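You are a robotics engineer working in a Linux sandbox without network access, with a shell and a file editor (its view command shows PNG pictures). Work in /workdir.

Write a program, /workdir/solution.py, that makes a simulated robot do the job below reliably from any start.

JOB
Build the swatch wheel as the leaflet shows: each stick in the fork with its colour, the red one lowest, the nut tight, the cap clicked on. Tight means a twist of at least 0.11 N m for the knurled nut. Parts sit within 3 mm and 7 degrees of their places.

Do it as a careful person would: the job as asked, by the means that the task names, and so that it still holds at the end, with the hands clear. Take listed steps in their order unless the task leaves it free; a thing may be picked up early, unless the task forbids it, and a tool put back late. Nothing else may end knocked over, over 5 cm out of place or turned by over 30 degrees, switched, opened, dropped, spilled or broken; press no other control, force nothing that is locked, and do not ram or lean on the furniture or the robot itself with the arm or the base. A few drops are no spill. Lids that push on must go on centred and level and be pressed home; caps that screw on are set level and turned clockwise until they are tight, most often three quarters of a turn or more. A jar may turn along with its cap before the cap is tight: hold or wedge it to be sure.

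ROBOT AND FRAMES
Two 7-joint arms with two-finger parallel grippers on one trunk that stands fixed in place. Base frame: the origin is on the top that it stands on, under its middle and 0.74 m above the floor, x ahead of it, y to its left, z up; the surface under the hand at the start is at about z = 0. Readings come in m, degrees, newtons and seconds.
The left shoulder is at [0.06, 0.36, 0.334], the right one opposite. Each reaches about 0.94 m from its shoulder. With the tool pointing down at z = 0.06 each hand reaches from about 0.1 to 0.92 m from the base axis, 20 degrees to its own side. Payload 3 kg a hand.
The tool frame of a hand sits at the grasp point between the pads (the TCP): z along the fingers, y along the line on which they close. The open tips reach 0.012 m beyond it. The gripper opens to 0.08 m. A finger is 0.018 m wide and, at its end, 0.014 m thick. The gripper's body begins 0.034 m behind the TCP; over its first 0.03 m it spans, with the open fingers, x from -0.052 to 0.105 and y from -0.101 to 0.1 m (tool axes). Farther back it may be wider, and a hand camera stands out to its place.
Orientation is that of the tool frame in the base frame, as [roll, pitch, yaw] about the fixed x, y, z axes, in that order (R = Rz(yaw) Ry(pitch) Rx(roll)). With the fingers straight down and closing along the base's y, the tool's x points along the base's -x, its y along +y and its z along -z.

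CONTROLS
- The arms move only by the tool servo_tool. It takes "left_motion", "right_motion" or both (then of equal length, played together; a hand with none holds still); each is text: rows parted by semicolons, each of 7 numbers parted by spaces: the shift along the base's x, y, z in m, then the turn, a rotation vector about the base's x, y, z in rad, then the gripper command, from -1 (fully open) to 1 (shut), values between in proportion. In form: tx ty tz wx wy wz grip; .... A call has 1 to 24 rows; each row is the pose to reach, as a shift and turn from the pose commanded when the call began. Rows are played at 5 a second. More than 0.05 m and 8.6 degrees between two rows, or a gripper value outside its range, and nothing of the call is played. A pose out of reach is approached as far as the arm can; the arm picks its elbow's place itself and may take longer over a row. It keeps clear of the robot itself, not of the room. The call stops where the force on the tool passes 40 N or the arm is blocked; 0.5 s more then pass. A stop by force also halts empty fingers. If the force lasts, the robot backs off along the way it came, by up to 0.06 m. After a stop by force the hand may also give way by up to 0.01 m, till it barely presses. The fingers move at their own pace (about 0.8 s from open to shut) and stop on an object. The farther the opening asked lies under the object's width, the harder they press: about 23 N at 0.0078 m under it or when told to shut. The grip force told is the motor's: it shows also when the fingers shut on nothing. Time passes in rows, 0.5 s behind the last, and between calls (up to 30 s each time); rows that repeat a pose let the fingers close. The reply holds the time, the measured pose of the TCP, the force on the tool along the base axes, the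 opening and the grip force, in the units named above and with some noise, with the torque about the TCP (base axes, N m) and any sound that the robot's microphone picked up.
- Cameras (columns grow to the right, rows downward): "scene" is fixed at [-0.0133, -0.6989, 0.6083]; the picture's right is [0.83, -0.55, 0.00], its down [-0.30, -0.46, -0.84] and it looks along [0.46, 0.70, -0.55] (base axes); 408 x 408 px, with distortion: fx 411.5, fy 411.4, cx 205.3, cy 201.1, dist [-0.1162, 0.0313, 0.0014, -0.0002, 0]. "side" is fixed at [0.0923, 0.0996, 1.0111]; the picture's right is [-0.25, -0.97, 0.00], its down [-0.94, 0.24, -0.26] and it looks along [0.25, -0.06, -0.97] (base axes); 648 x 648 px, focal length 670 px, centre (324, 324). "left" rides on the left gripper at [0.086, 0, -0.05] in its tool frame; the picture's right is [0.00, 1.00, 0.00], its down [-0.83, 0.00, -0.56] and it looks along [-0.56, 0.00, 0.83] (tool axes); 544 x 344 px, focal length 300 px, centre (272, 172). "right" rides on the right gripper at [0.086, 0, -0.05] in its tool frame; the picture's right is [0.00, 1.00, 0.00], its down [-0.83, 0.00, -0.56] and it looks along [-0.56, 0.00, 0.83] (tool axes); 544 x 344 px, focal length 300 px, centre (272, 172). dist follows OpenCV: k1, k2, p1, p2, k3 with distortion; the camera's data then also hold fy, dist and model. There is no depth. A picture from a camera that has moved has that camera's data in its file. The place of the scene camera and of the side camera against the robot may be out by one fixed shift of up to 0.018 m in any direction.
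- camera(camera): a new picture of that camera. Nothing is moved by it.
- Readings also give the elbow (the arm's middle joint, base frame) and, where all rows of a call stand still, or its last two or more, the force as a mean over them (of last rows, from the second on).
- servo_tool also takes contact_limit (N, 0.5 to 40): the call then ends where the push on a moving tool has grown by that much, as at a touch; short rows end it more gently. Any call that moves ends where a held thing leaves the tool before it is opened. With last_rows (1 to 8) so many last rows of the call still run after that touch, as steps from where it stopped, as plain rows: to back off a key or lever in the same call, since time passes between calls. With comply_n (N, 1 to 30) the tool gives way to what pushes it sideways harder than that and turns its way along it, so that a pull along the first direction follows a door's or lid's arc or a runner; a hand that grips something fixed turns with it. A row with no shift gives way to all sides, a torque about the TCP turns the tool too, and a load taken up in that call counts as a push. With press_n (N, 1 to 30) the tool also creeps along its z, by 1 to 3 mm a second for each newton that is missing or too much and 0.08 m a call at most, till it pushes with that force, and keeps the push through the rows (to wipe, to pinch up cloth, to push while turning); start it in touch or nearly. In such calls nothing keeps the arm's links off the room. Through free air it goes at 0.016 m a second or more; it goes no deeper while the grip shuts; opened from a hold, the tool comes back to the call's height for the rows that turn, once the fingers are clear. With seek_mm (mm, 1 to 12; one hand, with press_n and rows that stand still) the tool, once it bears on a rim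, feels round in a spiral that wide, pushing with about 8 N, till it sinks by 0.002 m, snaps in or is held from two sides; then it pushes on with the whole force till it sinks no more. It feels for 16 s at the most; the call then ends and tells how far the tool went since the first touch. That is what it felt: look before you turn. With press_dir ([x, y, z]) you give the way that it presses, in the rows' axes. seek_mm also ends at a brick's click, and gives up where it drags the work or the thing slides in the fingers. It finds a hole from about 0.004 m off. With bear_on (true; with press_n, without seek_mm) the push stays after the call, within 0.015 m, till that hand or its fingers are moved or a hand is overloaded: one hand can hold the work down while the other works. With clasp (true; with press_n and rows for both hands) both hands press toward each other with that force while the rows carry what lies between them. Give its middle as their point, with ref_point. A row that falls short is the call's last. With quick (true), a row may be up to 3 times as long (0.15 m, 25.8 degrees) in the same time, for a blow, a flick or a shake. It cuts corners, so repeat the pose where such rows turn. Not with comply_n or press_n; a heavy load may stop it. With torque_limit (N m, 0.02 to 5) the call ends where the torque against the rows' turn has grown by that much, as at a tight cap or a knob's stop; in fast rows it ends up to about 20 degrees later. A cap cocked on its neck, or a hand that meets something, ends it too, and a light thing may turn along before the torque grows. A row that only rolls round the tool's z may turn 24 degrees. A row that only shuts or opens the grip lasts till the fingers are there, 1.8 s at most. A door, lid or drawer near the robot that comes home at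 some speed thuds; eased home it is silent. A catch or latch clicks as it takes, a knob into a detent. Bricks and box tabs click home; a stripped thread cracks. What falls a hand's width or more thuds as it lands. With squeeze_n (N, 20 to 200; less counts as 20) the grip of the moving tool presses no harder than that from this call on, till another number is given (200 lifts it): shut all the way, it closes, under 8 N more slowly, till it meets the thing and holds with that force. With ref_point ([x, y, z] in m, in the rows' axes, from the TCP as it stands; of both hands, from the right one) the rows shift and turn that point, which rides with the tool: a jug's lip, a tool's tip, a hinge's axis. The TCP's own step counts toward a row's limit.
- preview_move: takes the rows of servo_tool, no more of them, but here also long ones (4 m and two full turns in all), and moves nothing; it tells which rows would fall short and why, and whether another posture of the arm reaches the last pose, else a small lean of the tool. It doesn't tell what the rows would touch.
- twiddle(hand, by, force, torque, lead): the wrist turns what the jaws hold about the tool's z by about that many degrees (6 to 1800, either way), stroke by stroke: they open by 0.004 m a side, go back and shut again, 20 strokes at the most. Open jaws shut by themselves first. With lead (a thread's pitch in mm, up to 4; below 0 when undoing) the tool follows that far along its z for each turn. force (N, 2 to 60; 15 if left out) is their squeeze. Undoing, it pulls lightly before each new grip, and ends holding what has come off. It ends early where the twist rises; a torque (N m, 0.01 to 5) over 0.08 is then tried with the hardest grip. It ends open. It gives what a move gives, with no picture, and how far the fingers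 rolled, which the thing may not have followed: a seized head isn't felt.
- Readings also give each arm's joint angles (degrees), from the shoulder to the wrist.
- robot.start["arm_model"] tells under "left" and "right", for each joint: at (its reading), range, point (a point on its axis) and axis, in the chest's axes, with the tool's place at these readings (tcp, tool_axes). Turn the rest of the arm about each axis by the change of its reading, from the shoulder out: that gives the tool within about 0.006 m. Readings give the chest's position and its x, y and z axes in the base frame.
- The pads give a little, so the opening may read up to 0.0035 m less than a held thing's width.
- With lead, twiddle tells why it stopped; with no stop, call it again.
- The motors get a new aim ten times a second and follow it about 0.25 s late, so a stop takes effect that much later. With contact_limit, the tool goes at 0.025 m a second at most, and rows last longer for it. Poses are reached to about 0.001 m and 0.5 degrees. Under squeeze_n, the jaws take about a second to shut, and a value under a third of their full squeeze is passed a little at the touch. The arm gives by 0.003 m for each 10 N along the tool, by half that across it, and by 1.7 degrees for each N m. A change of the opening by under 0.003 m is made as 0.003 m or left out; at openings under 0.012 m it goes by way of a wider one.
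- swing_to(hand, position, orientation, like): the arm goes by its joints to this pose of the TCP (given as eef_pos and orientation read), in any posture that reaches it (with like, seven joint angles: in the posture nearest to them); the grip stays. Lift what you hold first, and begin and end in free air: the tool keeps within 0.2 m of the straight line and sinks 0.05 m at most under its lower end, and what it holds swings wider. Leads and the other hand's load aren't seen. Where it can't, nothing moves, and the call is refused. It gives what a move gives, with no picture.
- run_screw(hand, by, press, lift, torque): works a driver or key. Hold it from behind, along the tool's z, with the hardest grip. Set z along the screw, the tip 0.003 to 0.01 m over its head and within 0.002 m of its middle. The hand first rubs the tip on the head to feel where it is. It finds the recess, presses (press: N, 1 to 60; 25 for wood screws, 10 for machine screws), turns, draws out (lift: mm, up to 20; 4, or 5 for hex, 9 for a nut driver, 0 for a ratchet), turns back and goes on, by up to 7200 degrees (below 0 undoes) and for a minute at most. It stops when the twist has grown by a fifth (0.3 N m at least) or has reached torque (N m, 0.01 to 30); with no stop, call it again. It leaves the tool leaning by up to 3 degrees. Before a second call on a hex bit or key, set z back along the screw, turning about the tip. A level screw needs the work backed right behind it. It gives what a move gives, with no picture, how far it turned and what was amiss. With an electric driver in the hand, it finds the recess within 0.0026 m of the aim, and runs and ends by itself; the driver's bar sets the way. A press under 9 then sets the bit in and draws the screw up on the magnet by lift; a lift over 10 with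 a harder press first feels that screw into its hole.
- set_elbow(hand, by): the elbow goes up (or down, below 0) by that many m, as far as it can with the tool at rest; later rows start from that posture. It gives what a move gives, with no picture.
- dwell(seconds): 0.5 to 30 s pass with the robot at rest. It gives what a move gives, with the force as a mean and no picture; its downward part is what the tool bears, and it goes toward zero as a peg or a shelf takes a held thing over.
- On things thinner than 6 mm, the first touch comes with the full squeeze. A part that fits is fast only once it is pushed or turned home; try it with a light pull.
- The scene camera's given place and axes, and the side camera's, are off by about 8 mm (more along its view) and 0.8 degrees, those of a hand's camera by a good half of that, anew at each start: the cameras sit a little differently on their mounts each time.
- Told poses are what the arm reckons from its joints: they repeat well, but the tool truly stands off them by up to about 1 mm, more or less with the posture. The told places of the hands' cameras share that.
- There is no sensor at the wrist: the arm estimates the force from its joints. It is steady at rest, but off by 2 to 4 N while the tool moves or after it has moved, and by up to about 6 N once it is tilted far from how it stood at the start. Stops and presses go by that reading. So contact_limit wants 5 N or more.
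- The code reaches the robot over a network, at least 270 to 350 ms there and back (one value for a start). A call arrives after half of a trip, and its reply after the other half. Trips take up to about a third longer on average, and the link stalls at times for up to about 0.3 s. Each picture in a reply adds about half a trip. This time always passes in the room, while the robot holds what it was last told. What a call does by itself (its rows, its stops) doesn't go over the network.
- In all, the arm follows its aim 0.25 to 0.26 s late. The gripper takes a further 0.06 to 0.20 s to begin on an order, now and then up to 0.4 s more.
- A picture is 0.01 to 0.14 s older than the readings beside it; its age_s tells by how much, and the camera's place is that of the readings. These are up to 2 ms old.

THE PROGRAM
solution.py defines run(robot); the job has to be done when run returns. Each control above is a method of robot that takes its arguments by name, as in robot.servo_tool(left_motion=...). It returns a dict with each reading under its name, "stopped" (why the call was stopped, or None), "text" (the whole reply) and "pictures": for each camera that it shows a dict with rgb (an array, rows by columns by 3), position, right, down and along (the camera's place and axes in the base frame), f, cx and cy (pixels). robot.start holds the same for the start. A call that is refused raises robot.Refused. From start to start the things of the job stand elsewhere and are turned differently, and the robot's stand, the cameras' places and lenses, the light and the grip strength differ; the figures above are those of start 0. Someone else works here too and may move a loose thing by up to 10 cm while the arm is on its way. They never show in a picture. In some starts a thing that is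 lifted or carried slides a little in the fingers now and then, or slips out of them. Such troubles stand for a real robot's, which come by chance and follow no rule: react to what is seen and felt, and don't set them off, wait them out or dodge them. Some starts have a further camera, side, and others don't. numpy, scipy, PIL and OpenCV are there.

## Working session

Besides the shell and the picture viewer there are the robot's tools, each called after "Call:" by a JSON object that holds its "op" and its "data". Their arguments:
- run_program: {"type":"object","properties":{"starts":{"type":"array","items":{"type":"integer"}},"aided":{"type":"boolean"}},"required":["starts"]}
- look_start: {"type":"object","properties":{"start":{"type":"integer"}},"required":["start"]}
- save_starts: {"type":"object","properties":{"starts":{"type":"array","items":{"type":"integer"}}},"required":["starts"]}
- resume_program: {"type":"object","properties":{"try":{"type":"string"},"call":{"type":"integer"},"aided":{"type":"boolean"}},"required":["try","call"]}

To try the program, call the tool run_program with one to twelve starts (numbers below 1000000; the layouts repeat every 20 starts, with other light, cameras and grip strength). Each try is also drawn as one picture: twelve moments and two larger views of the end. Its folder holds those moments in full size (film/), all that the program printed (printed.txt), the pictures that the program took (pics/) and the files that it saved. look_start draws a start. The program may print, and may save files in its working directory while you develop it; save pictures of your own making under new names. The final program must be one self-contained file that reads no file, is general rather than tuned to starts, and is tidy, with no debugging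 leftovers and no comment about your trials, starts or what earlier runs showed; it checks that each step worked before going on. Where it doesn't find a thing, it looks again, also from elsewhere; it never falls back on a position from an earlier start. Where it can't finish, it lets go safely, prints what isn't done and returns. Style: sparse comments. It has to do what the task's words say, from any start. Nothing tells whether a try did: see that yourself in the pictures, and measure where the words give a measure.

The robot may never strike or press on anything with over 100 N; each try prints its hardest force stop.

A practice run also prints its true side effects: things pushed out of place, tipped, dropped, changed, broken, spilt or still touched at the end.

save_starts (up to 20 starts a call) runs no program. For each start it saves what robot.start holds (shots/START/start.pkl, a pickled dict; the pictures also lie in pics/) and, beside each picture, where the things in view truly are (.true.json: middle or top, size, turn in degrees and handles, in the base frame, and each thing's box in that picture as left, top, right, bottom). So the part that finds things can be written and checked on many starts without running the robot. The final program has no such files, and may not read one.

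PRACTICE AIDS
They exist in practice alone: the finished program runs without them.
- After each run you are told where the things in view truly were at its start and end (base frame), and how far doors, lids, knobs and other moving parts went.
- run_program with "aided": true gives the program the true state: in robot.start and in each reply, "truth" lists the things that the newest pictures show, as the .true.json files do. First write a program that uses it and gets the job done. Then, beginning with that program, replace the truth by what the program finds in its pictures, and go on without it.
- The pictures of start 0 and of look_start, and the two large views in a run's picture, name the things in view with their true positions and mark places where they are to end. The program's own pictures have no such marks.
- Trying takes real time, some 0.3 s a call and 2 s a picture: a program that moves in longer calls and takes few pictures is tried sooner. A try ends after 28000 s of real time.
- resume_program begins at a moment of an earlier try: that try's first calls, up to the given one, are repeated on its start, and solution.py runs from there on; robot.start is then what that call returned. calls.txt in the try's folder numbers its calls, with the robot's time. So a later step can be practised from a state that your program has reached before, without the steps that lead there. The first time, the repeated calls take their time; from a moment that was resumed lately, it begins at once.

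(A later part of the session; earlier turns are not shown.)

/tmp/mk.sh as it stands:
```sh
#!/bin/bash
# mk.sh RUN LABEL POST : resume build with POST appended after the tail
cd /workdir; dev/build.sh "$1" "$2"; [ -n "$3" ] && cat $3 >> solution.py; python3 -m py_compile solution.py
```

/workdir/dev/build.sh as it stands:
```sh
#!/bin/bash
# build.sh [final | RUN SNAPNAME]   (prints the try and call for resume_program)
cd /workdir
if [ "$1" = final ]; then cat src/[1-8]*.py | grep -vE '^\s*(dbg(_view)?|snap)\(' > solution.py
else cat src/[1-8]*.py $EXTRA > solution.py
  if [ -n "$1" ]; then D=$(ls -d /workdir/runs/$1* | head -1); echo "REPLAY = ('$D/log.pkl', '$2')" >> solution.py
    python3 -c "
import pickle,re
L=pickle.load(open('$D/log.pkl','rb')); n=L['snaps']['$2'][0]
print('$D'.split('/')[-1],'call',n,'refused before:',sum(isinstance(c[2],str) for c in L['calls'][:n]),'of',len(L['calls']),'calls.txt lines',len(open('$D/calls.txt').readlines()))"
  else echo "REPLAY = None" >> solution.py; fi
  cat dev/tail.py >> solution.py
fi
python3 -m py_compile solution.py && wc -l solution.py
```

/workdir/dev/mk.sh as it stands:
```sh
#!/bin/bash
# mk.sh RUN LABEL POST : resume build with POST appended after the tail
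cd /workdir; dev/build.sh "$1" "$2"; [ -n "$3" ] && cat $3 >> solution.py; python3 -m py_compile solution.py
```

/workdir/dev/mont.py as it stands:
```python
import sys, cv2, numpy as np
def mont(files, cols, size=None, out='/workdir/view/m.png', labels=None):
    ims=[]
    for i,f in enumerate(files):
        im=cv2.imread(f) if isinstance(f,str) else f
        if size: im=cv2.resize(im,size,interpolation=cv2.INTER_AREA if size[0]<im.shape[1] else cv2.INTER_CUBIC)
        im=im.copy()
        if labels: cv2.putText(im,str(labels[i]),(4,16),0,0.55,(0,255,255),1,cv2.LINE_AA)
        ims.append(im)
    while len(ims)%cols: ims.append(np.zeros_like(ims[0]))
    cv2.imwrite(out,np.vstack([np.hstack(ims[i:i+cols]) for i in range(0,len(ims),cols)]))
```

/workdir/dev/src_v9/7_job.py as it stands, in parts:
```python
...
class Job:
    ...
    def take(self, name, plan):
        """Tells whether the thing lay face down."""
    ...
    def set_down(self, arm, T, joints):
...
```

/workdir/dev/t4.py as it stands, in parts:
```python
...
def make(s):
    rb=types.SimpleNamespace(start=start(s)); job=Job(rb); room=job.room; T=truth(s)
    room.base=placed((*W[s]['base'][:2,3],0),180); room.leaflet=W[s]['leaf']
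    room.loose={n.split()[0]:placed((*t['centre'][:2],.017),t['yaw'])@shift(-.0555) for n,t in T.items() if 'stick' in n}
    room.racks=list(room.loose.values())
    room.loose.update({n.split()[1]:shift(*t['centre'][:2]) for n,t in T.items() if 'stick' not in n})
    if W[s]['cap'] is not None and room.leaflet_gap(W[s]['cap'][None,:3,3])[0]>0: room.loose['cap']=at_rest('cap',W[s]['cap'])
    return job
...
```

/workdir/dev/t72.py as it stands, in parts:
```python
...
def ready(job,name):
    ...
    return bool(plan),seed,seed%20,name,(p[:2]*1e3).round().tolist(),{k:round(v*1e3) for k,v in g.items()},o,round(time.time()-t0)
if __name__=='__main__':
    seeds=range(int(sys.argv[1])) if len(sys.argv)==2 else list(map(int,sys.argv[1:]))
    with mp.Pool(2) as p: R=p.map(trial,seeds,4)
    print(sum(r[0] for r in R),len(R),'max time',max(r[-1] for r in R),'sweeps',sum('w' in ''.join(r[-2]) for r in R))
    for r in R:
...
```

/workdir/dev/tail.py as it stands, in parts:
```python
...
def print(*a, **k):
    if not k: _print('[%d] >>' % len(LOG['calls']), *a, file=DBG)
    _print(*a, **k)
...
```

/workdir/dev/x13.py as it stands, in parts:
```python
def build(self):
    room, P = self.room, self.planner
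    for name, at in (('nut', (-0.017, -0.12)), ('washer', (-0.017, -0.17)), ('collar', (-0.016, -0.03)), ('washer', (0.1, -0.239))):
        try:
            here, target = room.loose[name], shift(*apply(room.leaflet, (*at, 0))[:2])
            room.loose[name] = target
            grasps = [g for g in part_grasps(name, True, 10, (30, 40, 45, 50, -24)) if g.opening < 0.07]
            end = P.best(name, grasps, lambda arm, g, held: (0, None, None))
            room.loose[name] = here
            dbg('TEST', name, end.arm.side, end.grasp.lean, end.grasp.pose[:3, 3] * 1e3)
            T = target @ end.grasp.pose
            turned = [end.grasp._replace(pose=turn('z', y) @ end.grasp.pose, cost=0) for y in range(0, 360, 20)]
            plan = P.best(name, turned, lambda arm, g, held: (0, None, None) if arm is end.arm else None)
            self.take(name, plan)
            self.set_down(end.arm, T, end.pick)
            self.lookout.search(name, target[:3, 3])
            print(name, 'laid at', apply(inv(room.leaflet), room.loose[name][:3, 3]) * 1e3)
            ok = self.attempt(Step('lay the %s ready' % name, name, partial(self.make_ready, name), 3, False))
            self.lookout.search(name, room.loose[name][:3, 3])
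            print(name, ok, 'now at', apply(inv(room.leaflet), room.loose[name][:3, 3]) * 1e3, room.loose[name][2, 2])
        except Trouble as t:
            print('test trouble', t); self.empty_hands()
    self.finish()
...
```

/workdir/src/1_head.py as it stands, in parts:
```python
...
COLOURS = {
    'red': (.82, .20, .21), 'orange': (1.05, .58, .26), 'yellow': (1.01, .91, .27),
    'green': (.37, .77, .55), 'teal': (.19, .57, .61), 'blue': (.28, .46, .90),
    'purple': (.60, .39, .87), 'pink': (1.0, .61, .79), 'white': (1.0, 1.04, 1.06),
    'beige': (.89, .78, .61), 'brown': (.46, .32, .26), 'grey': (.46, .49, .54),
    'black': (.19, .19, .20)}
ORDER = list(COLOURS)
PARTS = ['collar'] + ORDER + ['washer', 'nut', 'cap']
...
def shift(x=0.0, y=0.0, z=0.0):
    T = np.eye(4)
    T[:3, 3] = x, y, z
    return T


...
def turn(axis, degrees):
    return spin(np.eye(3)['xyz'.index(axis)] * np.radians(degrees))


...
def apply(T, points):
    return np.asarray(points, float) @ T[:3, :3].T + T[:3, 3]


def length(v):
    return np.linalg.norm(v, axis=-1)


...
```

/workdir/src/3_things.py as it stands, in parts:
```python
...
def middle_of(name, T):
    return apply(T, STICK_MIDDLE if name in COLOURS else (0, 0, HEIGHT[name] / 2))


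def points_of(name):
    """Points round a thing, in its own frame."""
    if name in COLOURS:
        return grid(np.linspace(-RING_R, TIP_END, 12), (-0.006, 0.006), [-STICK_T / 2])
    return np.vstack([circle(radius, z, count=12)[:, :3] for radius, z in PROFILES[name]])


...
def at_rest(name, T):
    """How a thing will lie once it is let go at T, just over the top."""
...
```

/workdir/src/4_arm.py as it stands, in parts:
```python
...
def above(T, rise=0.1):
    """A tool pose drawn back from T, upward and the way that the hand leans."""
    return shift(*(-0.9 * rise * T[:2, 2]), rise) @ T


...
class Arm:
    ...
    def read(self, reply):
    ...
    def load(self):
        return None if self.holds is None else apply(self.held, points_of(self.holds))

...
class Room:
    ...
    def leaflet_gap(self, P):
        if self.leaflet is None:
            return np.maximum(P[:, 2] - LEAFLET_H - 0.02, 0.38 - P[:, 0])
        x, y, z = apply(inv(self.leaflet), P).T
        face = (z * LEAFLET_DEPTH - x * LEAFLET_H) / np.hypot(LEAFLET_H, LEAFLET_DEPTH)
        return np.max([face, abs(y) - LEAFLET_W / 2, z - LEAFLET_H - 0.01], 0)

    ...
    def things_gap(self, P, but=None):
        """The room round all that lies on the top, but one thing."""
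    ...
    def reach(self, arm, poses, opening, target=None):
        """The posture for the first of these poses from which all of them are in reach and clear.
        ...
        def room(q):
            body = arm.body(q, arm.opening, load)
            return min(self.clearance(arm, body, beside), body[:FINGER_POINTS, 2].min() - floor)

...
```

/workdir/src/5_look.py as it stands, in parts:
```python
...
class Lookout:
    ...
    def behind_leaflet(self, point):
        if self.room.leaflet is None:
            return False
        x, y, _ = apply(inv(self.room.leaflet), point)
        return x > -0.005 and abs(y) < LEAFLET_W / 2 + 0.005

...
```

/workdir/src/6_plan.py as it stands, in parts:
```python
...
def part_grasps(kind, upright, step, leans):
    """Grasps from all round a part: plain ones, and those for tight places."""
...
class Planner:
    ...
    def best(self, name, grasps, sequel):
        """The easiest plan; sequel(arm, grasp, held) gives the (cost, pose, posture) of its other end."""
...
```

Call:
{"op": "resume_program", "data": {"try": "056_start224", "call": 128, "aided": false}}

```text
start 224: the program ran to its end; ended at 257 s after 0 calls; force stops 0; side effects: none; picture: runs/058_start224/film.png
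truly, at the start (base frame, m): hub collar middle [0.193, -0.135, 0.006], turned 107.0 degrees; red display stick middle [0.314, 0.178, 0.018], turned -16.0 degrees; orange display stick middle [0.284, -0.283, 0.018], turned 33.0 degrees; yellow display stick middle [0.341, 0.271, 0.018], turned -16.0 degrees; green display stick middle [0.296, 0.117, 0.018], turned -16.0 degrees; teal display stick middle [0.319, -0.336, 0.018], turned 33.0 degrees; blue display stick middle [0.323, 0.209, 0.018], turned -16.0 degrees; purple display stick middle [0.267, -0.256, 0.018], turned 33.0 degrees; pink display stick middle [0.354, -0.39, 0.018], turned 33.0 degrees; white display stick middle [0.305, 0.148, 0.018], turned -16.0 degrees; beige display stick middle [0.301, -0.309, 0.018], turned 33.0 degrees; brown display stick middle [0.332, 0.24, 0.018], turned -16.0 degrees; grey display stick middle [0.287, 0.086, 0.018], turned -16.0 degrees; black display stick middle [0.336, -0.363, 0.018], turned 33.0 degrees; hub washer middle [0.114, -0.025, 0.004], turned -163.0 degrees; knurled nut middle [0.452, -0.068, 0.006], turned 48.0 degrees
truly, at the end (base frame, m): hub collar middle [0.193, -0.135, 0.006], turned 107.0 degrees; red display stick middle [0.314, 0.178, 0.018], turned -16.0 degrees; orange display stick middle [0.284, -0.283, 0.018], turned 33.0 degrees; yellow display stick middle [0.341, 0.271, 0.018], turned -16.0 degrees; green display stick middle [0.296, 0.117, 0.018], turned -16.0 degrees; teal display stick middle [0.319, -0.336, 0.018], turned 33.0 degrees; blue display stick middle [0.323, 0.209, 0.018], turned -16.0 degrees; purple display stick middle [0.267, -0.256, 0.018], turned 33.0 degrees; pink display stick middle [0.354, -0.39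, 0.018], turned 33.0 degrees; white display stick middle [0.305, 0.148, 0.018], turned -16.0 degrees; beige display stick middle [0.301, -0.309, 0.018], turned 33.0 degrees; brown display stick middle [0.332, 0.24, 0.018], turned -16.0 degrees; grey display stick middle [0.287, 0.086, 0.018], turned -16.0 degrees; black display stick middle [0.336, -0.363, 0.018], turned 33.0 degrees; hub washer middle [0.181, 0.03, 0.004], turned -115.0 degrees; knurled nut middle [0.452, -0.068, 0.006], turned 48.0 degrees
Traceback (most recent call last):
  File "solution.py", line 2018, in run
    try: _run(rec)
         ~~~~^^^^^
  File "solution.py", line 1947, in run
    Job(robot).build()
    ~~~~~~~~~~~~~~~~^^
  File "solution.py", line 2038, in build
    self.take(name, plan)
    ~~~~~~~~~^^^^^^^^^^^^
  File "solution.py", line 1606, in take
    room, arm, grasp = self.room, plan.arm, plan.grasp
                                  ^^^^^^^^
AttributeError: 'NoneType' object has no attribute 'arm'

calls 128 views 29 cpu 2
```

```bash
cd /workdir && python3 - <<'E'
s=open('dev/x13.py').read()
s=s.replace('''            self.take(name, plan)
            self.set_down(end.arm''','''            if plan is None:
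                free = shift(0.42, -0.47 if end.arm.side == 'right' else 0.42)
                first = P.best(name, part_grasps(name, True, 20, (0, 15, 30)), lambda arm, g, held: (0, None, None) if arm is end.arm else None)
                self.take(name, first)
                opts = [(room.reach(end.arm, [above(U), U], 0.04, name), U) for U in (free @ turn('z', y) @ first.grasp.pose for y in range(0, 360, 30))]
                f, U = min((o for o in opts if o[0]), key=lambda o: o[0][1])
                self.set_down(end.arm, U, f[0])
                plan = P.best(name, turned, lambda arm, g, held: (0, None, None) if arm is end.arm else None)
            self.take(name, plan)
            self.set_down(end.arm''').replace('except Trouble as t','except (Trouble, AttributeError, ValueError) as t')
open('dev/x13.py','w').write(s)
E
dev/mk.sh 056_start224 "collar" dev/x13.py
```

```text
056_start224 call 128 refused before: 0 of 592 calls.txt lines 592
2023 solution.py
```

Call:
{"op": "resume_program", "data": {"try": "056_start224", "call": 128, "aided": false}}

```text
start 224: the program ran to its end; ended at 672 s after 204 calls; force stops 1, the hardest at 40 N; side effects: none; picture: runs/059_start224/film.png
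truly, at the start (base frame, m): hub collar middle [0.193, -0.135, 0.006], turned 107.0 degrees; red display stick middle [0.314, 0.178, 0.018], turned -16.0 degrees; orange display stick middle [0.284, -0.283, 0.018], turned 33.0 degrees; yellow display stick middle [0.341, 0.271, 0.018], turned -16.0 degrees; green display stick middle [0.296, 0.117, 0.018], turned -16.0 degrees; teal display stick middle [0.319, -0.336, 0.018], turned 33.0 degrees; blue display stick middle [0.323, 0.209, 0.018], turned -16.0 degrees; purple display stick middle [0.267, -0.256, 0.018], turned 33.0 degrees; pink display stick middle [0.354, -0.39, 0.018], turned 33.0 degrees; white display stick middle [0.305, 0.148, 0.018], turned -16.0 degrees; beige display stick middle [0.301, -0.309, 0.018], turned 33.0 degrees; brown display stick middle [0.332, 0.24, 0.018], turned -16.0 degrees; grey display stick middle [0.287, 0.086, 0.018], turned -16.0 degrees; black display stick middle [0.336, -0.363, 0.018], turned 33.0 degrees; hub washer middle [0.114, -0.025, 0.004], turned -163.0 degrees; knurled nut middle [0.452, -0.068, 0.006], turned 48.0 degrees
truly, at the end (base frame, m): hub collar middle [0.15, 0.15, 0.006], turned 86.0 degrees; red display stick middle [0.314, 0.178, 0.018], turned -16.0 degrees; orange display stick middle [0.284, -0.283, 0.018], turned 33.0 degrees; yellow display stick middle [0.341, 0.271, 0.018], turned -16.0 degrees; green display stick middle [0.296, 0.117, 0.018], turned -16.0 degrees; teal display stick middle [0.319, -0.336, 0.018], turned 33.0 degrees; blue display stick middle [0.323, 0.209, 0.018], turned -16.0 degrees; purple display stick middle [0.267, -0.256, 0.018], turned 33.0 degrees; pink display stick middle [0.354, -0.39, 0.018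], turned 33.0 degrees; white display stick middle [0.305, 0.148, 0.018], turned -16.0 degrees; beige display stick middle [0.301, -0.309, 0.018], turned 33.0 degrees; brown display stick middle [0.332, 0.24, 0.018], turned -16.0 degrees; grey display stick middle [0.287, 0.086, 0.018], turned -16.0 degrees; black display stick middle [0.336, -0.363, 0.018], turned 33.0 degrees; hub washer middle [0.48, -0.33, 0.004], turned 157.0 degrees; knurled nut middle [0.511, 0.299, 0.006], turned 23.0 degrees
nut laid at [ -15.65 -120.36   -0.06]
nut True now at [ 16.74 322.64  -0.08] 0.9999999886781497
washer laid at [ -16.31 -171.11   -0.01]
washer True now at [-104.41 -186.65    0.01] 0.9999999912704683
collar laid at [-15.66 -29.4   -0.01]
collar True now at [-344.33  174.42    0.  ] 0.9999999972482587
washer laid at [  99.86 -238.5    -0.07]
washer True now at [ -14.35 -306.18   -0.04] 0.9999999882103879
calls 332 views 57 cpu 41
```

```bash
cd /workdir && grep -nE "stopped|TEST|PLAN|>>|refused" runs/059_start224/dbg.txt | cut -c1-260; echo; grep -hE "passed 40|force on the tool|overload|40 N" runs/0[345]*/dbg.txt | sed -E 's/.*(stopped.*)/\1/' | sed -E 's/[0-9.]+/N/g' | sort | uniq -c | sort -rn | head
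```

```text
3:[128] TEST nut left -24 [-3.    0.   16.62]
4:[128] PLAN nut left 0.25 lean 0 [ 0.  0. 14.] False [ 47.49  24.14  -0.   120.97  -0.    34.9   47.5 ] None
27:[147]   l [420.8 419.7  14. ] w 0.0252 F [-2.  -1.5  3.2] q [  -9.7   20.    -0.1  158.5   -1.7    1.7 -187.9] stopped in row 9 (left hand): the force on the tool changed by as much as was asked; the commanded pose now lies on the row's line, as far along a
30:[149] PLAN nut left 0.04 lean -24 [ 2.82 -1.03 16.62] False [  -2.41    9.64   -0.96  140.39  -11.5    52.76 -194.57] None
58:[171] >> nut laid at [ -15.65 -120.36   -0.06]
60:[171] PLAN nut left 3.73 lean -24 [-3.    0.   16.62] False [ 65.95  28.76 -12.01 117.3  -35.16  24.82  86.98] [   6.87    4.86    2.11  152.78   79.53   13.91 -112.88]
81:[188]   l [508.  302.3  17.3] w 0.0236 F [-3.4 -1.8  2.1] q [  15.5   26.5   -3.6  137.7  108.8   14.9 -139. ] stopped in row 9 (left hand): the force on the tool changed by as much as was asked; the commanded pose now lies on the row's line, as far along a
88:[193] >> nut True now at [ 16.74 322.64  -0.08] 0.9999999886781497
89:[193] TEST washer left -24 [-3.    0.   16.62]
90:[193] PLAN washer left 0.71 lean -24 [ 2.82  1.03 16.62] False [  58.55   -1.72   -0.69  158.31   41.98   36.44 -139.15] None
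114:[213] >> washer laid at [ -16.31 -171.11   -0.01]
116:[213] PLAN washer right 3.29 lean -15 [ 0.    0.   15.92] False [ 22.48   5.04  -5.6  156.39 -42.41   5.7   58.75] [  24.15   -4.53   -1.76  164.34   44.51   19.76 -109.7 ]
138:[231] >> washer True now at [-104.41 -186.65    0.01] 0.9999999912704683
139:[231] TEST collar right 30 [ 0.    0.   16.89]
140:[231] PLAN collar right 0.13 lean 30 [ 0.    0.   16.89] False [ 47.73  -1.3   -0.21 156.29  16.73  53.32  14.09] None
165:[251] >> collar laid at [-15.66 -29.4   -0.01]
167:[251] PLAN collar right 5.73 lean 30 [ 0.    0.   16.89] False [ 40.73  11.38  -3.95 142.85 -86.37  16.78 -60.47] [ 62.67  22.54   5.55 122.41  33.02  52.2   43.53]
195:[274] >> collar True now at [-344.33  174.42    0.  ] 0.9999999972482587
196:[274] TEST washer right 50 [-0.   -6.   16.61]
197:[274] PLAN washer right 0.1 lean 0 [ 0.  0. 14.] False [ 24.41  -2.97   0.   163.07  -0.    19.9   24.4 ] None
216:[291]   r [ 419.6 -470.4   14.1] w 0.0402 F [ 2.4  1.2 -0.1] q [ -8.   20.9  -3.9 156.   21.6   3.5 -93. ] stopped in row 1 (right hand): the force on the tool passed its limit at 40 N (the readings are from after the stop); the commanded pose is now the m
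218:[292] PLAN washer right 0.05 lean 50 [ 3.86 -4.6  16.61] False [-31.49  29.49   2.18 112.81  14.81  85.8   13.15] None
243:[312] >> washer laid at [  99.86 -238.5    -0.07]
245:[312] PLAN washer right 6.79 lean 50 [-0.   -6.   16.61] False [-18.31  26.19   8.12 121.58  55.25  59.85  38.37] [-26.27  15.53   4.28 138.12  51.67  62.61  28.1 ]
269:[331] >> washer True now at [ -14.35 -306.18   -0.04] 0.9999999882103879

    120 stopped in row N (right hand): the force on the tool changed by as much as was asked; the commanded pose now lies on the row's line, as far along as the tool got
     73 stopped in row N (left hand): the force on the tool changed by as much as was asked; the commanded pose now lies on the row's line, as far along as the tool got
      6 stopped in row N (right hand): the force on the tool passed its limit at N N (the readings are from after the stop); the commanded pose is now the measured one
```

```bash
cd /workdir && sed -n 208,218p runs/059_start224/dbg.txt | cut -c1-200; cd dev; python3 - <<'E'
import pickle,glob
L=pickle.load(open('../runs/059_start224/log.pkl','rb'))
for i in (288,289,290,291):
    n,kw,r=L['calls'][i]; print(i,n,{k:(v[-130:] if isinstance(v,str) else v) for k,v in kw.items()}); print('   ',r['right_eef_pos'],r['right_contact_force'],r['right_gripper_width'],r['right_gripper_force'],r.get('heard'))
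print(L['calls'][290][2]['text'][:900])
E
cd ..; for f in $(grep -l "passed its limit" runs/0[345]*/dbg.txt); do echo == $f; grep -B3 "passed its limit" $f | cut -c1-150; done
```

```text
[283]   r [ 390.5 -210.1   13.8] w 0.0399 F [2.2 0.1 1.5] q [ 23.6  19.9   0.  159.1  -3.3   0.9  26.7] 
[284]   r [ 390.5 -210.1   13.8] w 0.0262 F [2.2 0.  1.5] q [ 23.6  19.9   0.  159.1  -3.3   0.9  26.7] 
[285]   r [ 390.4 -210.4   33.4] w 0.0262 F [3.3 2.1 0. ] q [ 22.9  15.3   0.7 160.4  -3.1   4.2  26.4] 
[286]   r [ 391.  -209.7  113.7] w 0.0262 F [3.7 2.4 0.1] q [ 21.2  -2.8   3.3 162.9   0.3  19.7  24. ] 
[287]   r [ 420.3 -470.4  113.8] w 0.0262 F [3.4 2.2 0.9] q [  2.8  -1.1 -20.  160.4  -1.5  20.7 -75.7] 
[288]   r [ 420.4 -470.1  113.9] w 0.0262 F [3.3 2.2 0.9] q [  2.8  -1.1 -20.  160.4  -1.5  20.7 -75.6] 
[289]   r [ 420.5 -470.6   28.9] w 0.0262 F [2.3 2.2 0.6] q [ -5.   17.7  -7.2 156.9  20.2   5.9 -91.8] 
[290]   r [ 419.6 -470.4   14.2] w 0.0262 F [1.8 2.  1.9] q [ -8.   20.9  -4.  156.   21.5   3.5 -93. ] 
[291]   r [ 419.6 -470.4   14.1] w 0.0402 F [ 2.4  1.2 -0.1] q [ -8.   20.9  -3.9 156.   21.6   3.5 -93. ] stopped in row 1 (right hand): the force on the tool passed its limit at 40 N (the readings a
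[292]   r [ 420.2 -470.7  114.2] w 0.0402 F [ 3.2  0.7 -0.5] q [  5.2  -1.2 -22.6 160.4  -1.6  20.8 -75.6] 
[292] PLAN washer right 0.05 lean 50 [ 3.86 -4.6  16.61] False [-31.49  29.49   2.18 112.81  14.81  85.8   13.15] None
288 servo_tool {'right_motion': '0.000000 0.000000 -0.085000 -0.000000 0.000000 0.000000 1.000000; 0.000000 0.000000 -0.085000 -0.000000 0.000000 0.000000 1.000000'}
    [0.4205, -0.4706, 0.0289] [2.3, 2.2, 0.6] 0.0262 25.2 None
289 servo_tool {'right_motion': '0.000000 0.000000 -0.015000 -0.000000 0.000000 0.000000 1.000000; 0.000000 0.000000 -0.015000 -0.000000 0.000000 0.000000 1.000000', 'contact_limit': 8}
    [0.4196, -0.4704, 0.0142] [1.8, 2.0, 1.9] 0.0262 25.0 None
290 servo_tool {'right_motion': '0.000000 0.000000 0.000000 -0.000000 0.000000 0.000000 -0.005000; 0.000000 0.000000 0.000000 -0.000000 0.000000 0.000000 -0.005000'}
    [0.4196, -0.4704, 0.0141] [2.4, 1.2, -0.1] 0.0402 0.1 None
291 servo_tool {'right_motion': '0.000215 0.000057 0.100000 0.000000 -0.000000 0.000000 -0.005000; 0.000215 0.000057 0.100000 0.000000 -0.000000 0.000000 -0.005000'}
    [0.4202, -0.4707, 0.1142] [3.2, 0.7, -0.5] 0.0402 0.1 None
time: 595.8
left_eef_pos: [0.2794, 0.4192, 0.6997]
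left_orientation: [-180.0, -0.1, 135.0]
left_contact_force: [-2.5, -1.0, 0.0]
left_mean force: [-1.84, -1.6, -0.16]
left_ft_torque: [0.15, -0.03, 0.11]
left_gripper_width: 0.0798
left_gripper_force: 0.1
left_joint angles: [-13.2, -39.8, -0.7, 97.0, -0.6, 122.8, -59.1]
left_elbow: [-0.0751, 0.329, 0.63]
right_eef_pos: [0.4196, -0.4704, 0.0141]
right_orientation: [179.9, -0.1, -120.2]
right_contact_force: [2.4, 1.2, -0.1]
right_mean force: [1.0, 3.09, 6.99]
right_ft_torque: [-0.09, 0.37, -0.12]
right_gripper_width: 0.0402
right_gripper_force: 0.1
right_joint angles: [-8.0, 20.9, -3.9, 156.0, 21.6, 3.5, -93.0]
right_elbow: [0.2469, -0.3921, 0.6001]
right joints allow a turn about the tool's z of: [250.0, -180.0]
chest position: [0.0, -0.0001, 0.3341]
chest axes: [[1.0, 0.0, 0.0], [0.0, 1.0, 0.0], [0.0, 0.0, 1.0]]
stops so far: 1, the hardes
== runs/038_start106/dbg.txt
[414] view 108 take
[414] part washer [481.2   79.37  -0.45] [-0.3  -0.78 -0.32] 0.898
[415]   r [481.   79.4  13.4] w 0.0397 F [ 0.6  0.4 -1.4] q [  43.8   40.5    2.3  111.5   -3.3   28.1 -171.5] 
[416]   r [481.3  79.3  14.1] w 0.0242 F [ 0.   0.1 -1.3] q [  43.8   40.4    2.3  111.6   -3.3   28.1 -171.5] stopped in row 2 (right hand): the forc
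--
[549] press 24 False
[550]   r [ 366.4 -151.4  109.2] w 0.0 F [ 3.1  1.3 -0.7] q [ 34.4  -0.8  -0.1 161.4  -0.7  19.6  34.8] 
[551]   r [ 366.  -151.4  105.6] w 0.0 F [2.3 0.4 0.6] q [ 34.3  -0.1  -0.1 161.4  -0.7  18.9  34.9] stopped in row 2 (right hand): the force on the t
[552]   r [ 367.9 -149.9  105.3] w 0.0 F [ 1.   1.2 -0.2] q [ 34.2   0.3   0.  161.   -0.5  18.8  34.7] stopped in row 13 (right hand): the force on t
== runs/038_start108/dbg.txt
[291] view 69 take
[291] stick orange [0.08 0.09 0.36] 0.8704 [0.76 0.47 0.34]
[292]   r [194.1  59.8  12.7] w 0.0192 F [1.2 0.3 1.9] q [ 71.5  25.1   0.5 145.5  -1.3   9.4  73.6] 
[293]   r [194.1  59.7  12.2] w 0.0192 F [ 1.  -0.2  2.3] q [ 71.5  25.2   0.5 145.5  -1.3   9.3  73.6] stopped in row 2 (right hand): the force on th
--
[361] stick orange [ 0.14 -0.06  0.22] 0.8241 [0.77 0.46 0.29]
[362]   r [179.1 134.3  13.1] w 0.0192 F [-0.4  0.6  2.4] q [ 74.   30.5   1.9 132.8  -3.   16.8 -11.6] 
[363]   r [179.  134.4  12.3] w 0.0192 F [-0.6 -0.9  6.5] q [ 74.2  30.7   1.7 132.8  -3.1  16.6 -11.4] 
[364]   r [179.  134.5  12.3] w 0.0098 F [0.8 0.6 1.6] q [ 74.3  30.7   1.7 132.8  -3.2  16.6 -11.4] stopped in row 1 (right hand): the force on the t
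== runs/038_start109/dbg.txt
[133] held collar [ 0.04 -0.03  0.03] [-0.    0.08 -0.  ] 0.9304 [-0.26 -0.01  0.17] [-0.03  0.47  0.  ] 0.9293
[134]   r [ 320.8 -100.1   95.2] w 0.0166 F [-1.1  1.9  1. ] q [ 48.5   1.8  -4.  162.4  -5.2  14.6  49.2] 
[135]   r [320.9 -99.9  92.4] w 0.0166 F [-0.4  0.8  0.2] q [ 48.4   2.4  -3.9 162.3  -5.2  14.1  49.2] stopped in row 4 (right hand): the force on th
[136]   r [320.  -99.9  45.2] w 0.0166 F [-3.6 -1.3  1.2] q [ 48.6  13.1  -4.  160.6  -5.8   5.1  50.1] stopped in row 5 (right hand): the force on th
== runs/059_start224/dbg.txt
[288]   r [ 420.4 -470.1  113.9] w 0.0262 F [3.3 2.2 0.9] q [  2.8  -1.1 -20.  160.4  -1.5  20.7 -75.6] 
[289]   r [ 420.5 -470.6   28.9] w 0.0262 F [2.3 2.2 0.6] q [ -5.   17.7  -7.2 156.9  20.2   5.9 -91.8] 
[290]   r [ 419.6 -470.4   14.2] w 0.0262 F [1.8 2.  1.9] q [ -8.   20.9  -4.  156.   21.5   3.5 -93. ] 
[291]   r [ 419.6 -470.4   14.1] w 0.0402 F [ 2.4  1.2 -0.1] q [ -8.   20.9  -3.9 156.   21.6   3.5 -93. ] stopped in row 1 (right hand): the force on
```

```bash
cd /workdir/dev && cat > t75.py <<'E'
from t72 import *
def setup2(seed):
    rng=np.random.default_rng(seed); s=seed%20; job=make(s); room=job.room
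    name=str(rng.choice(['washer','nut','cap'] if seed//20%2 else ORDER))
    if name not in room.loose: name='nut'
    if not ready(job,name)[0]: return None
    k=PARTS.index(name); room.stack=min(13,k-1)
    for n in PARTS[:k]: room.loose.pop(n,None)
    T0=room.loose[name]
    for _ in range(300):
        a=rng.uniform(0,2*np.pi); T=shift(*(rng.uniform(.04,.1)*np.array([np.cos(a),np.sin(a),0])))@T0
        if name in COLOURS: T=at_rest(name,T@shift(.055)@turn('z',rng.uniform(-20,20))@shift(-.055))
        Q=apply(T,points_of(name))*(1,1,0); p=middle_of(name,T)*(1,1,0)
        st,room.stack=room.stack,0; things=room.things_gap(Q,name).min(); room.stack=st
        g=dict(things=things,leaf=room.leaflet_gap(Q).min()+.005,robot=min((length(Q)-.06).min(),*((length(Q[:,:2]-a.shoulder[:2])-.08).min() for a in room.arms)))
        if min(g.values())>.005 and not job.lookout.behind_leaflet(p) and p[0]>0: break
    else: return None
    room.loose[name]=T; g['hub']=length(p-room.base[:3,3])
    return job,name,p,g
def trial2(seed):
    S=setup2(seed)
    if S is None: return None
    job,name,p,g=S; t0=time.time(); plan,o=ready(job,name)
    r=bool(plan),seed,seed%20,name,(p[:2]*1e3).round().tolist(),{k:round(v*1e3) for k,v in g.items()},o,round(time.time()-t0)
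    if not plan or len(sys.argv)>2: print(*r,flush=True)
    return r
if __name__=='__main__':
    seeds=range(int(sys.argv[1])) if len(sys.argv)==2 else list(map(int,sys.argv[1:]))
    with mp.Pool(2) as p: R=[r for r in p.map(trial2,seeds,2) if r]
    for lab,sel in (('sticks',[r for r in R if r[3] in COLOURS]),('parts',[r for r in R if r[3] not in COLOURS])):
        print(lab,sum(r[0] for r in sel),len(sel),'max time',max([r[-1] for r in sel]+[0]))
E
export OMP_NUM_THREADS=1 OPENBLAS_NUM_THREADS=1; time python3 t75.py 400
```

```text
False 18 18 grey [418.0, -59.0] {'things': 5, 'leaf': 103, 'robot': 302, 'hub': 102} [] 1
False 7 7 black [489.0, 7.0] {'things': 85, 'leaf': 9, 'robot': 414, 'hub': 225} [] 1
False 32 12 nut [459.0, 61.0] {'things': 11, 'leaf': 99, 'robot': 391, 'hub': 114} [] 13
False 42 2 orange [267.0, -279.0] {'things': 8, 'leaf': 108, 'robot': 80, 'hub': 140} [] 1
False 106 6 nut [531.0, -129.0] {'things': 69, 'leaf': 11, 'robot': 433, 'hub': 171} [] 13
False 121 1 green [517.0, 39.0] {'things': 7, 'leaf': 77, 'robot': 397, 'hub': 202} [] 1
False 127 7 purple [276.0, -282.0] {'things': 10, 'leaf': 85, 'robot': 91, 'hub': 145} [] 1
False 192 12 nut [462.0, -57.0] {'things': 13, 'leaf': 108, 'robot': 393, 'hub': 115} [] 13
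False 207 7 orange [296.0, -284.0] {'things': 11, 'leaf': 71, 'robot': 106, 'hub': 143} [] 1
False 219 19 orange [302.0, -224.0] {'things': 7, 'leaf': 153, 'robot': 136, 'hub': 128} [] 1
False 258 18 purple [362.0, -278.0] {'things': 26, 'leaf': 132, 'robot': 171, 'hub': 129} [] 1
Still running in the background as job /tmp/bash_jobs.1000/79d11e8d9d87 (pid 13131).
```

```bash
cat /tmp/bash_jobs.1000/79d11e8d9d87/stdout /tmp/bash_jobs.1000/79d11e8d9d87/stderr | tail -n +12; cd /workdir; for r in 038_start108 043_start123 047_start123 ; do echo == $r; grep -E "not where it was|search found|spot " runs/$r/dbg.txt | cut -c1-170 | head -4; done; grep -h "search found" runs/035_start105/dbg.txt runs/036_start105/dbg.txt runs/042_start11[389]/dbg.txt runs/050_start124/dbg.txt
```

```text
False 290 10 green [334.0, 70.0] {'things': 6, 'leaf': 176, 'robot': 227, 'hub': 130} [] 1
False 322 2 orange [303.0, -270.0] {'things': 8, 'leaf': 76, 'robot': 117, 'hub': 123} [] 1
False 333 13 green [310.0, 149.0] {'things': 6, 'leaf': 123, 'robot': 202, 'hub': 107} [] 1
False 338 18 purple [342.0, -276.0] {'things': 23, 'leaf': 147, 'robot': 154, 'hub': 130} [] 1
sticks 100 112 max time 12
parts 197 200 max time 20

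real	16m4.205s
user	31m46.248s
sys	0m1.126s
== 038_start108
[286] search found orange [153.91  59.8    0.77]
[355] search found orange [179.81  93.74   0.83]
[413] >> Setback: the yellow stick is not where it was
[426] search found yellow [258.8  263.07  16.96]
== 043_start123
[442] spot grey [339.4   31.57  11.56] [-0.34  0.93 -0.1 ] [-0.04  0.09  0.99] 0.4849 [[0.65 0.72 0.8 ]
[457] spot grey [342.18  23.75  16.12] [-0.34  0.92 -0.18] [-0.06  0.17  0.98] 0.5693 [[0.63 0.73 0.87]
[457] search found grey [342.18  23.75  16.12]
[460] >> Setback: the grey stick is not where it was
== 047_start123
[430] spot grey [365.32  -9.79  30.27] [-0.12  0.99  0.06] [-0.17 -0.08  0.98] 0.4887 [0.25 0.25 0.31 0.31 0.28 0.28]
[436] spot grey [316.17  78.38   6.25] [ 0.41 -0.9   0.16] [-0.38 -0.    0.92] 0.5644 [0.39 0.3  0.94 0.28 0.57 0.15]
[451] spot grey [316.64  77.16   0.55] [ 0.39 -0.87  0.3 ] [0.2  0.4  0.89] 0.5053 [0.29 0.29 0.93 0.28 0.35 0.33]
[457] spot grey [316.62  77.33   0.87] [ 0.39 -0.87  0.31] [0.2  0.4  0.89] 0.5032 [0.28 0.28 0.92 0.26 0.33 0.33]
[106] search found cap [ 508.53 -430.94   -0.03]
[341] search found beige [ 363.89 -359.88    0.75]
[486] search found nut [ 453.08 -210.16   -0.05]
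[159] search found collar [146.68  27.92  -0.01]
[83] search found washer [206.91 260.86  -0.07]
[82] search found collar [183.51  49.53  -0.02]
[100] search found nut [  34.51 -198.68   -0.06]
[562] search found nut [433.28  35.55  12.48]
[643] search found nut [515.16 219.69  -0.07]
```

```bash
cd /workdir && cat runs/054_start216/printed.txt; python3 - <<'E'
import sys,glob,json,numpy as np; sys.path.insert(0,'dev')
from mont import mont
f=[x for x in sorted(glob.glob('runs/054_start216/pics/*.png')) if 'left' in x or 'right' in x]
P=[json.load(open(x[:-4]+'.json'))['position'] for x in f]
hi=[i for i,p in enumerate(P) if abs(p[2]-.3)<.012 and i>15]
print([(i,f[i].split('/')[-1],np.round(P[i],2).tolist()) for i in hi])
i=hi[-1]
g=f[i-3:i+6]
mont(g,3,None,'view/a.png',[x.split('/')[-1] for x in g])
E
```

```text
Setback: the grey stick is not where it was
Setback: the right arm cannot swing there: it found no way there; nothing moved
The swatch wheel is built.
[(110, '473_right.png', [0.18, 0.12, 0.3]), (122, '558_right.png', [0.48, -0.42, 0.3])]
```

View /workdir/view/a.png

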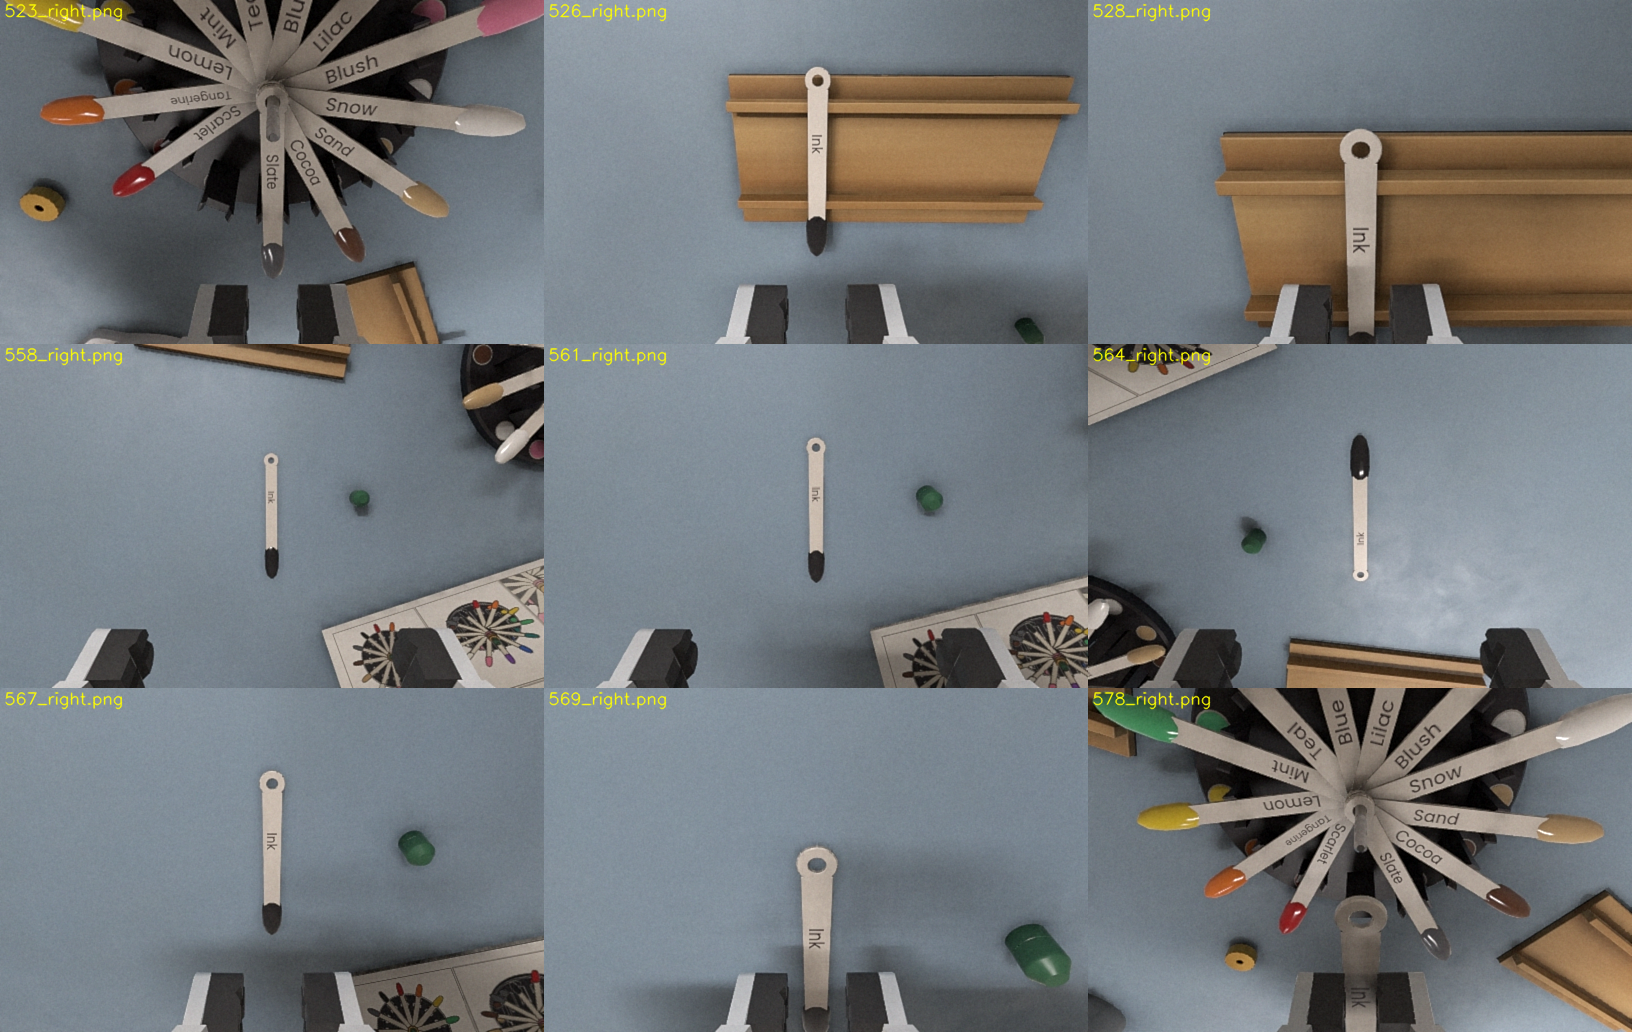

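```bash
cd /workdir && python3 - <<'E'
import sys,glob,json,numpy as np; sys.path.insert(0,'dev')
from mont import mont
f=[x for x in sorted(glob.glob('runs/054_start216/pics/*.png')) if 'left' in x or 'right' in x]
early=[x for x in f[20:34]]
g=f[109:112]
P=lambda x:np.array(json.load(open(x[:-4]+'.json'))['position'])
print([(x.split('/')[-1],P(x).round(2).tolist()) for x in f[18:34]+g])
mont(f[21:24]+g,3,None,'view/a.png',[x.split('/')[-1] for x in f[21:24]+g])
E
```

```text
[('076_left.png', [0.41, -0.12, 0.22]), ('079_left.png', [0.41, -0.24, 0.38]), ('083_left.png', [0.35, 0.11, 0.28]), ('089_right.png', [0.29, -0.44, 0.28]), ('093_right.png', [0.28, -0.02, 0.18]), ('095_right.png', [0.28, -0.02, 0.1]), ('112_right.png', [0.35, -0.3, 0.14]), ('116_right.png', [0.36, -0.31, 0.14]), ('121_right.png', [0.36, -0.29, 0.14]), ('126_right.png', [0.34, -0.34, 0.19]), ('128_right.png', [0.33, -0.36, 0.11]), ('143_right.png', [0.47, -0.33, 0.14]), ('147_right.png', [0.48, -0.34, 0.14]), ('152_right.png', [0.48, -0.32, 0.14]), ('157_right.png', [0.61, -0.33, 0.13]), ('159_right.png', [0.59, -0.33, 0.06]), ('469_right.png', [0.11, 0.12, 0.09]), ('473_right.png', [0.18, 0.12, 0.3]), ('480_left.png', [0.16, 0.2, 0.22])]
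```

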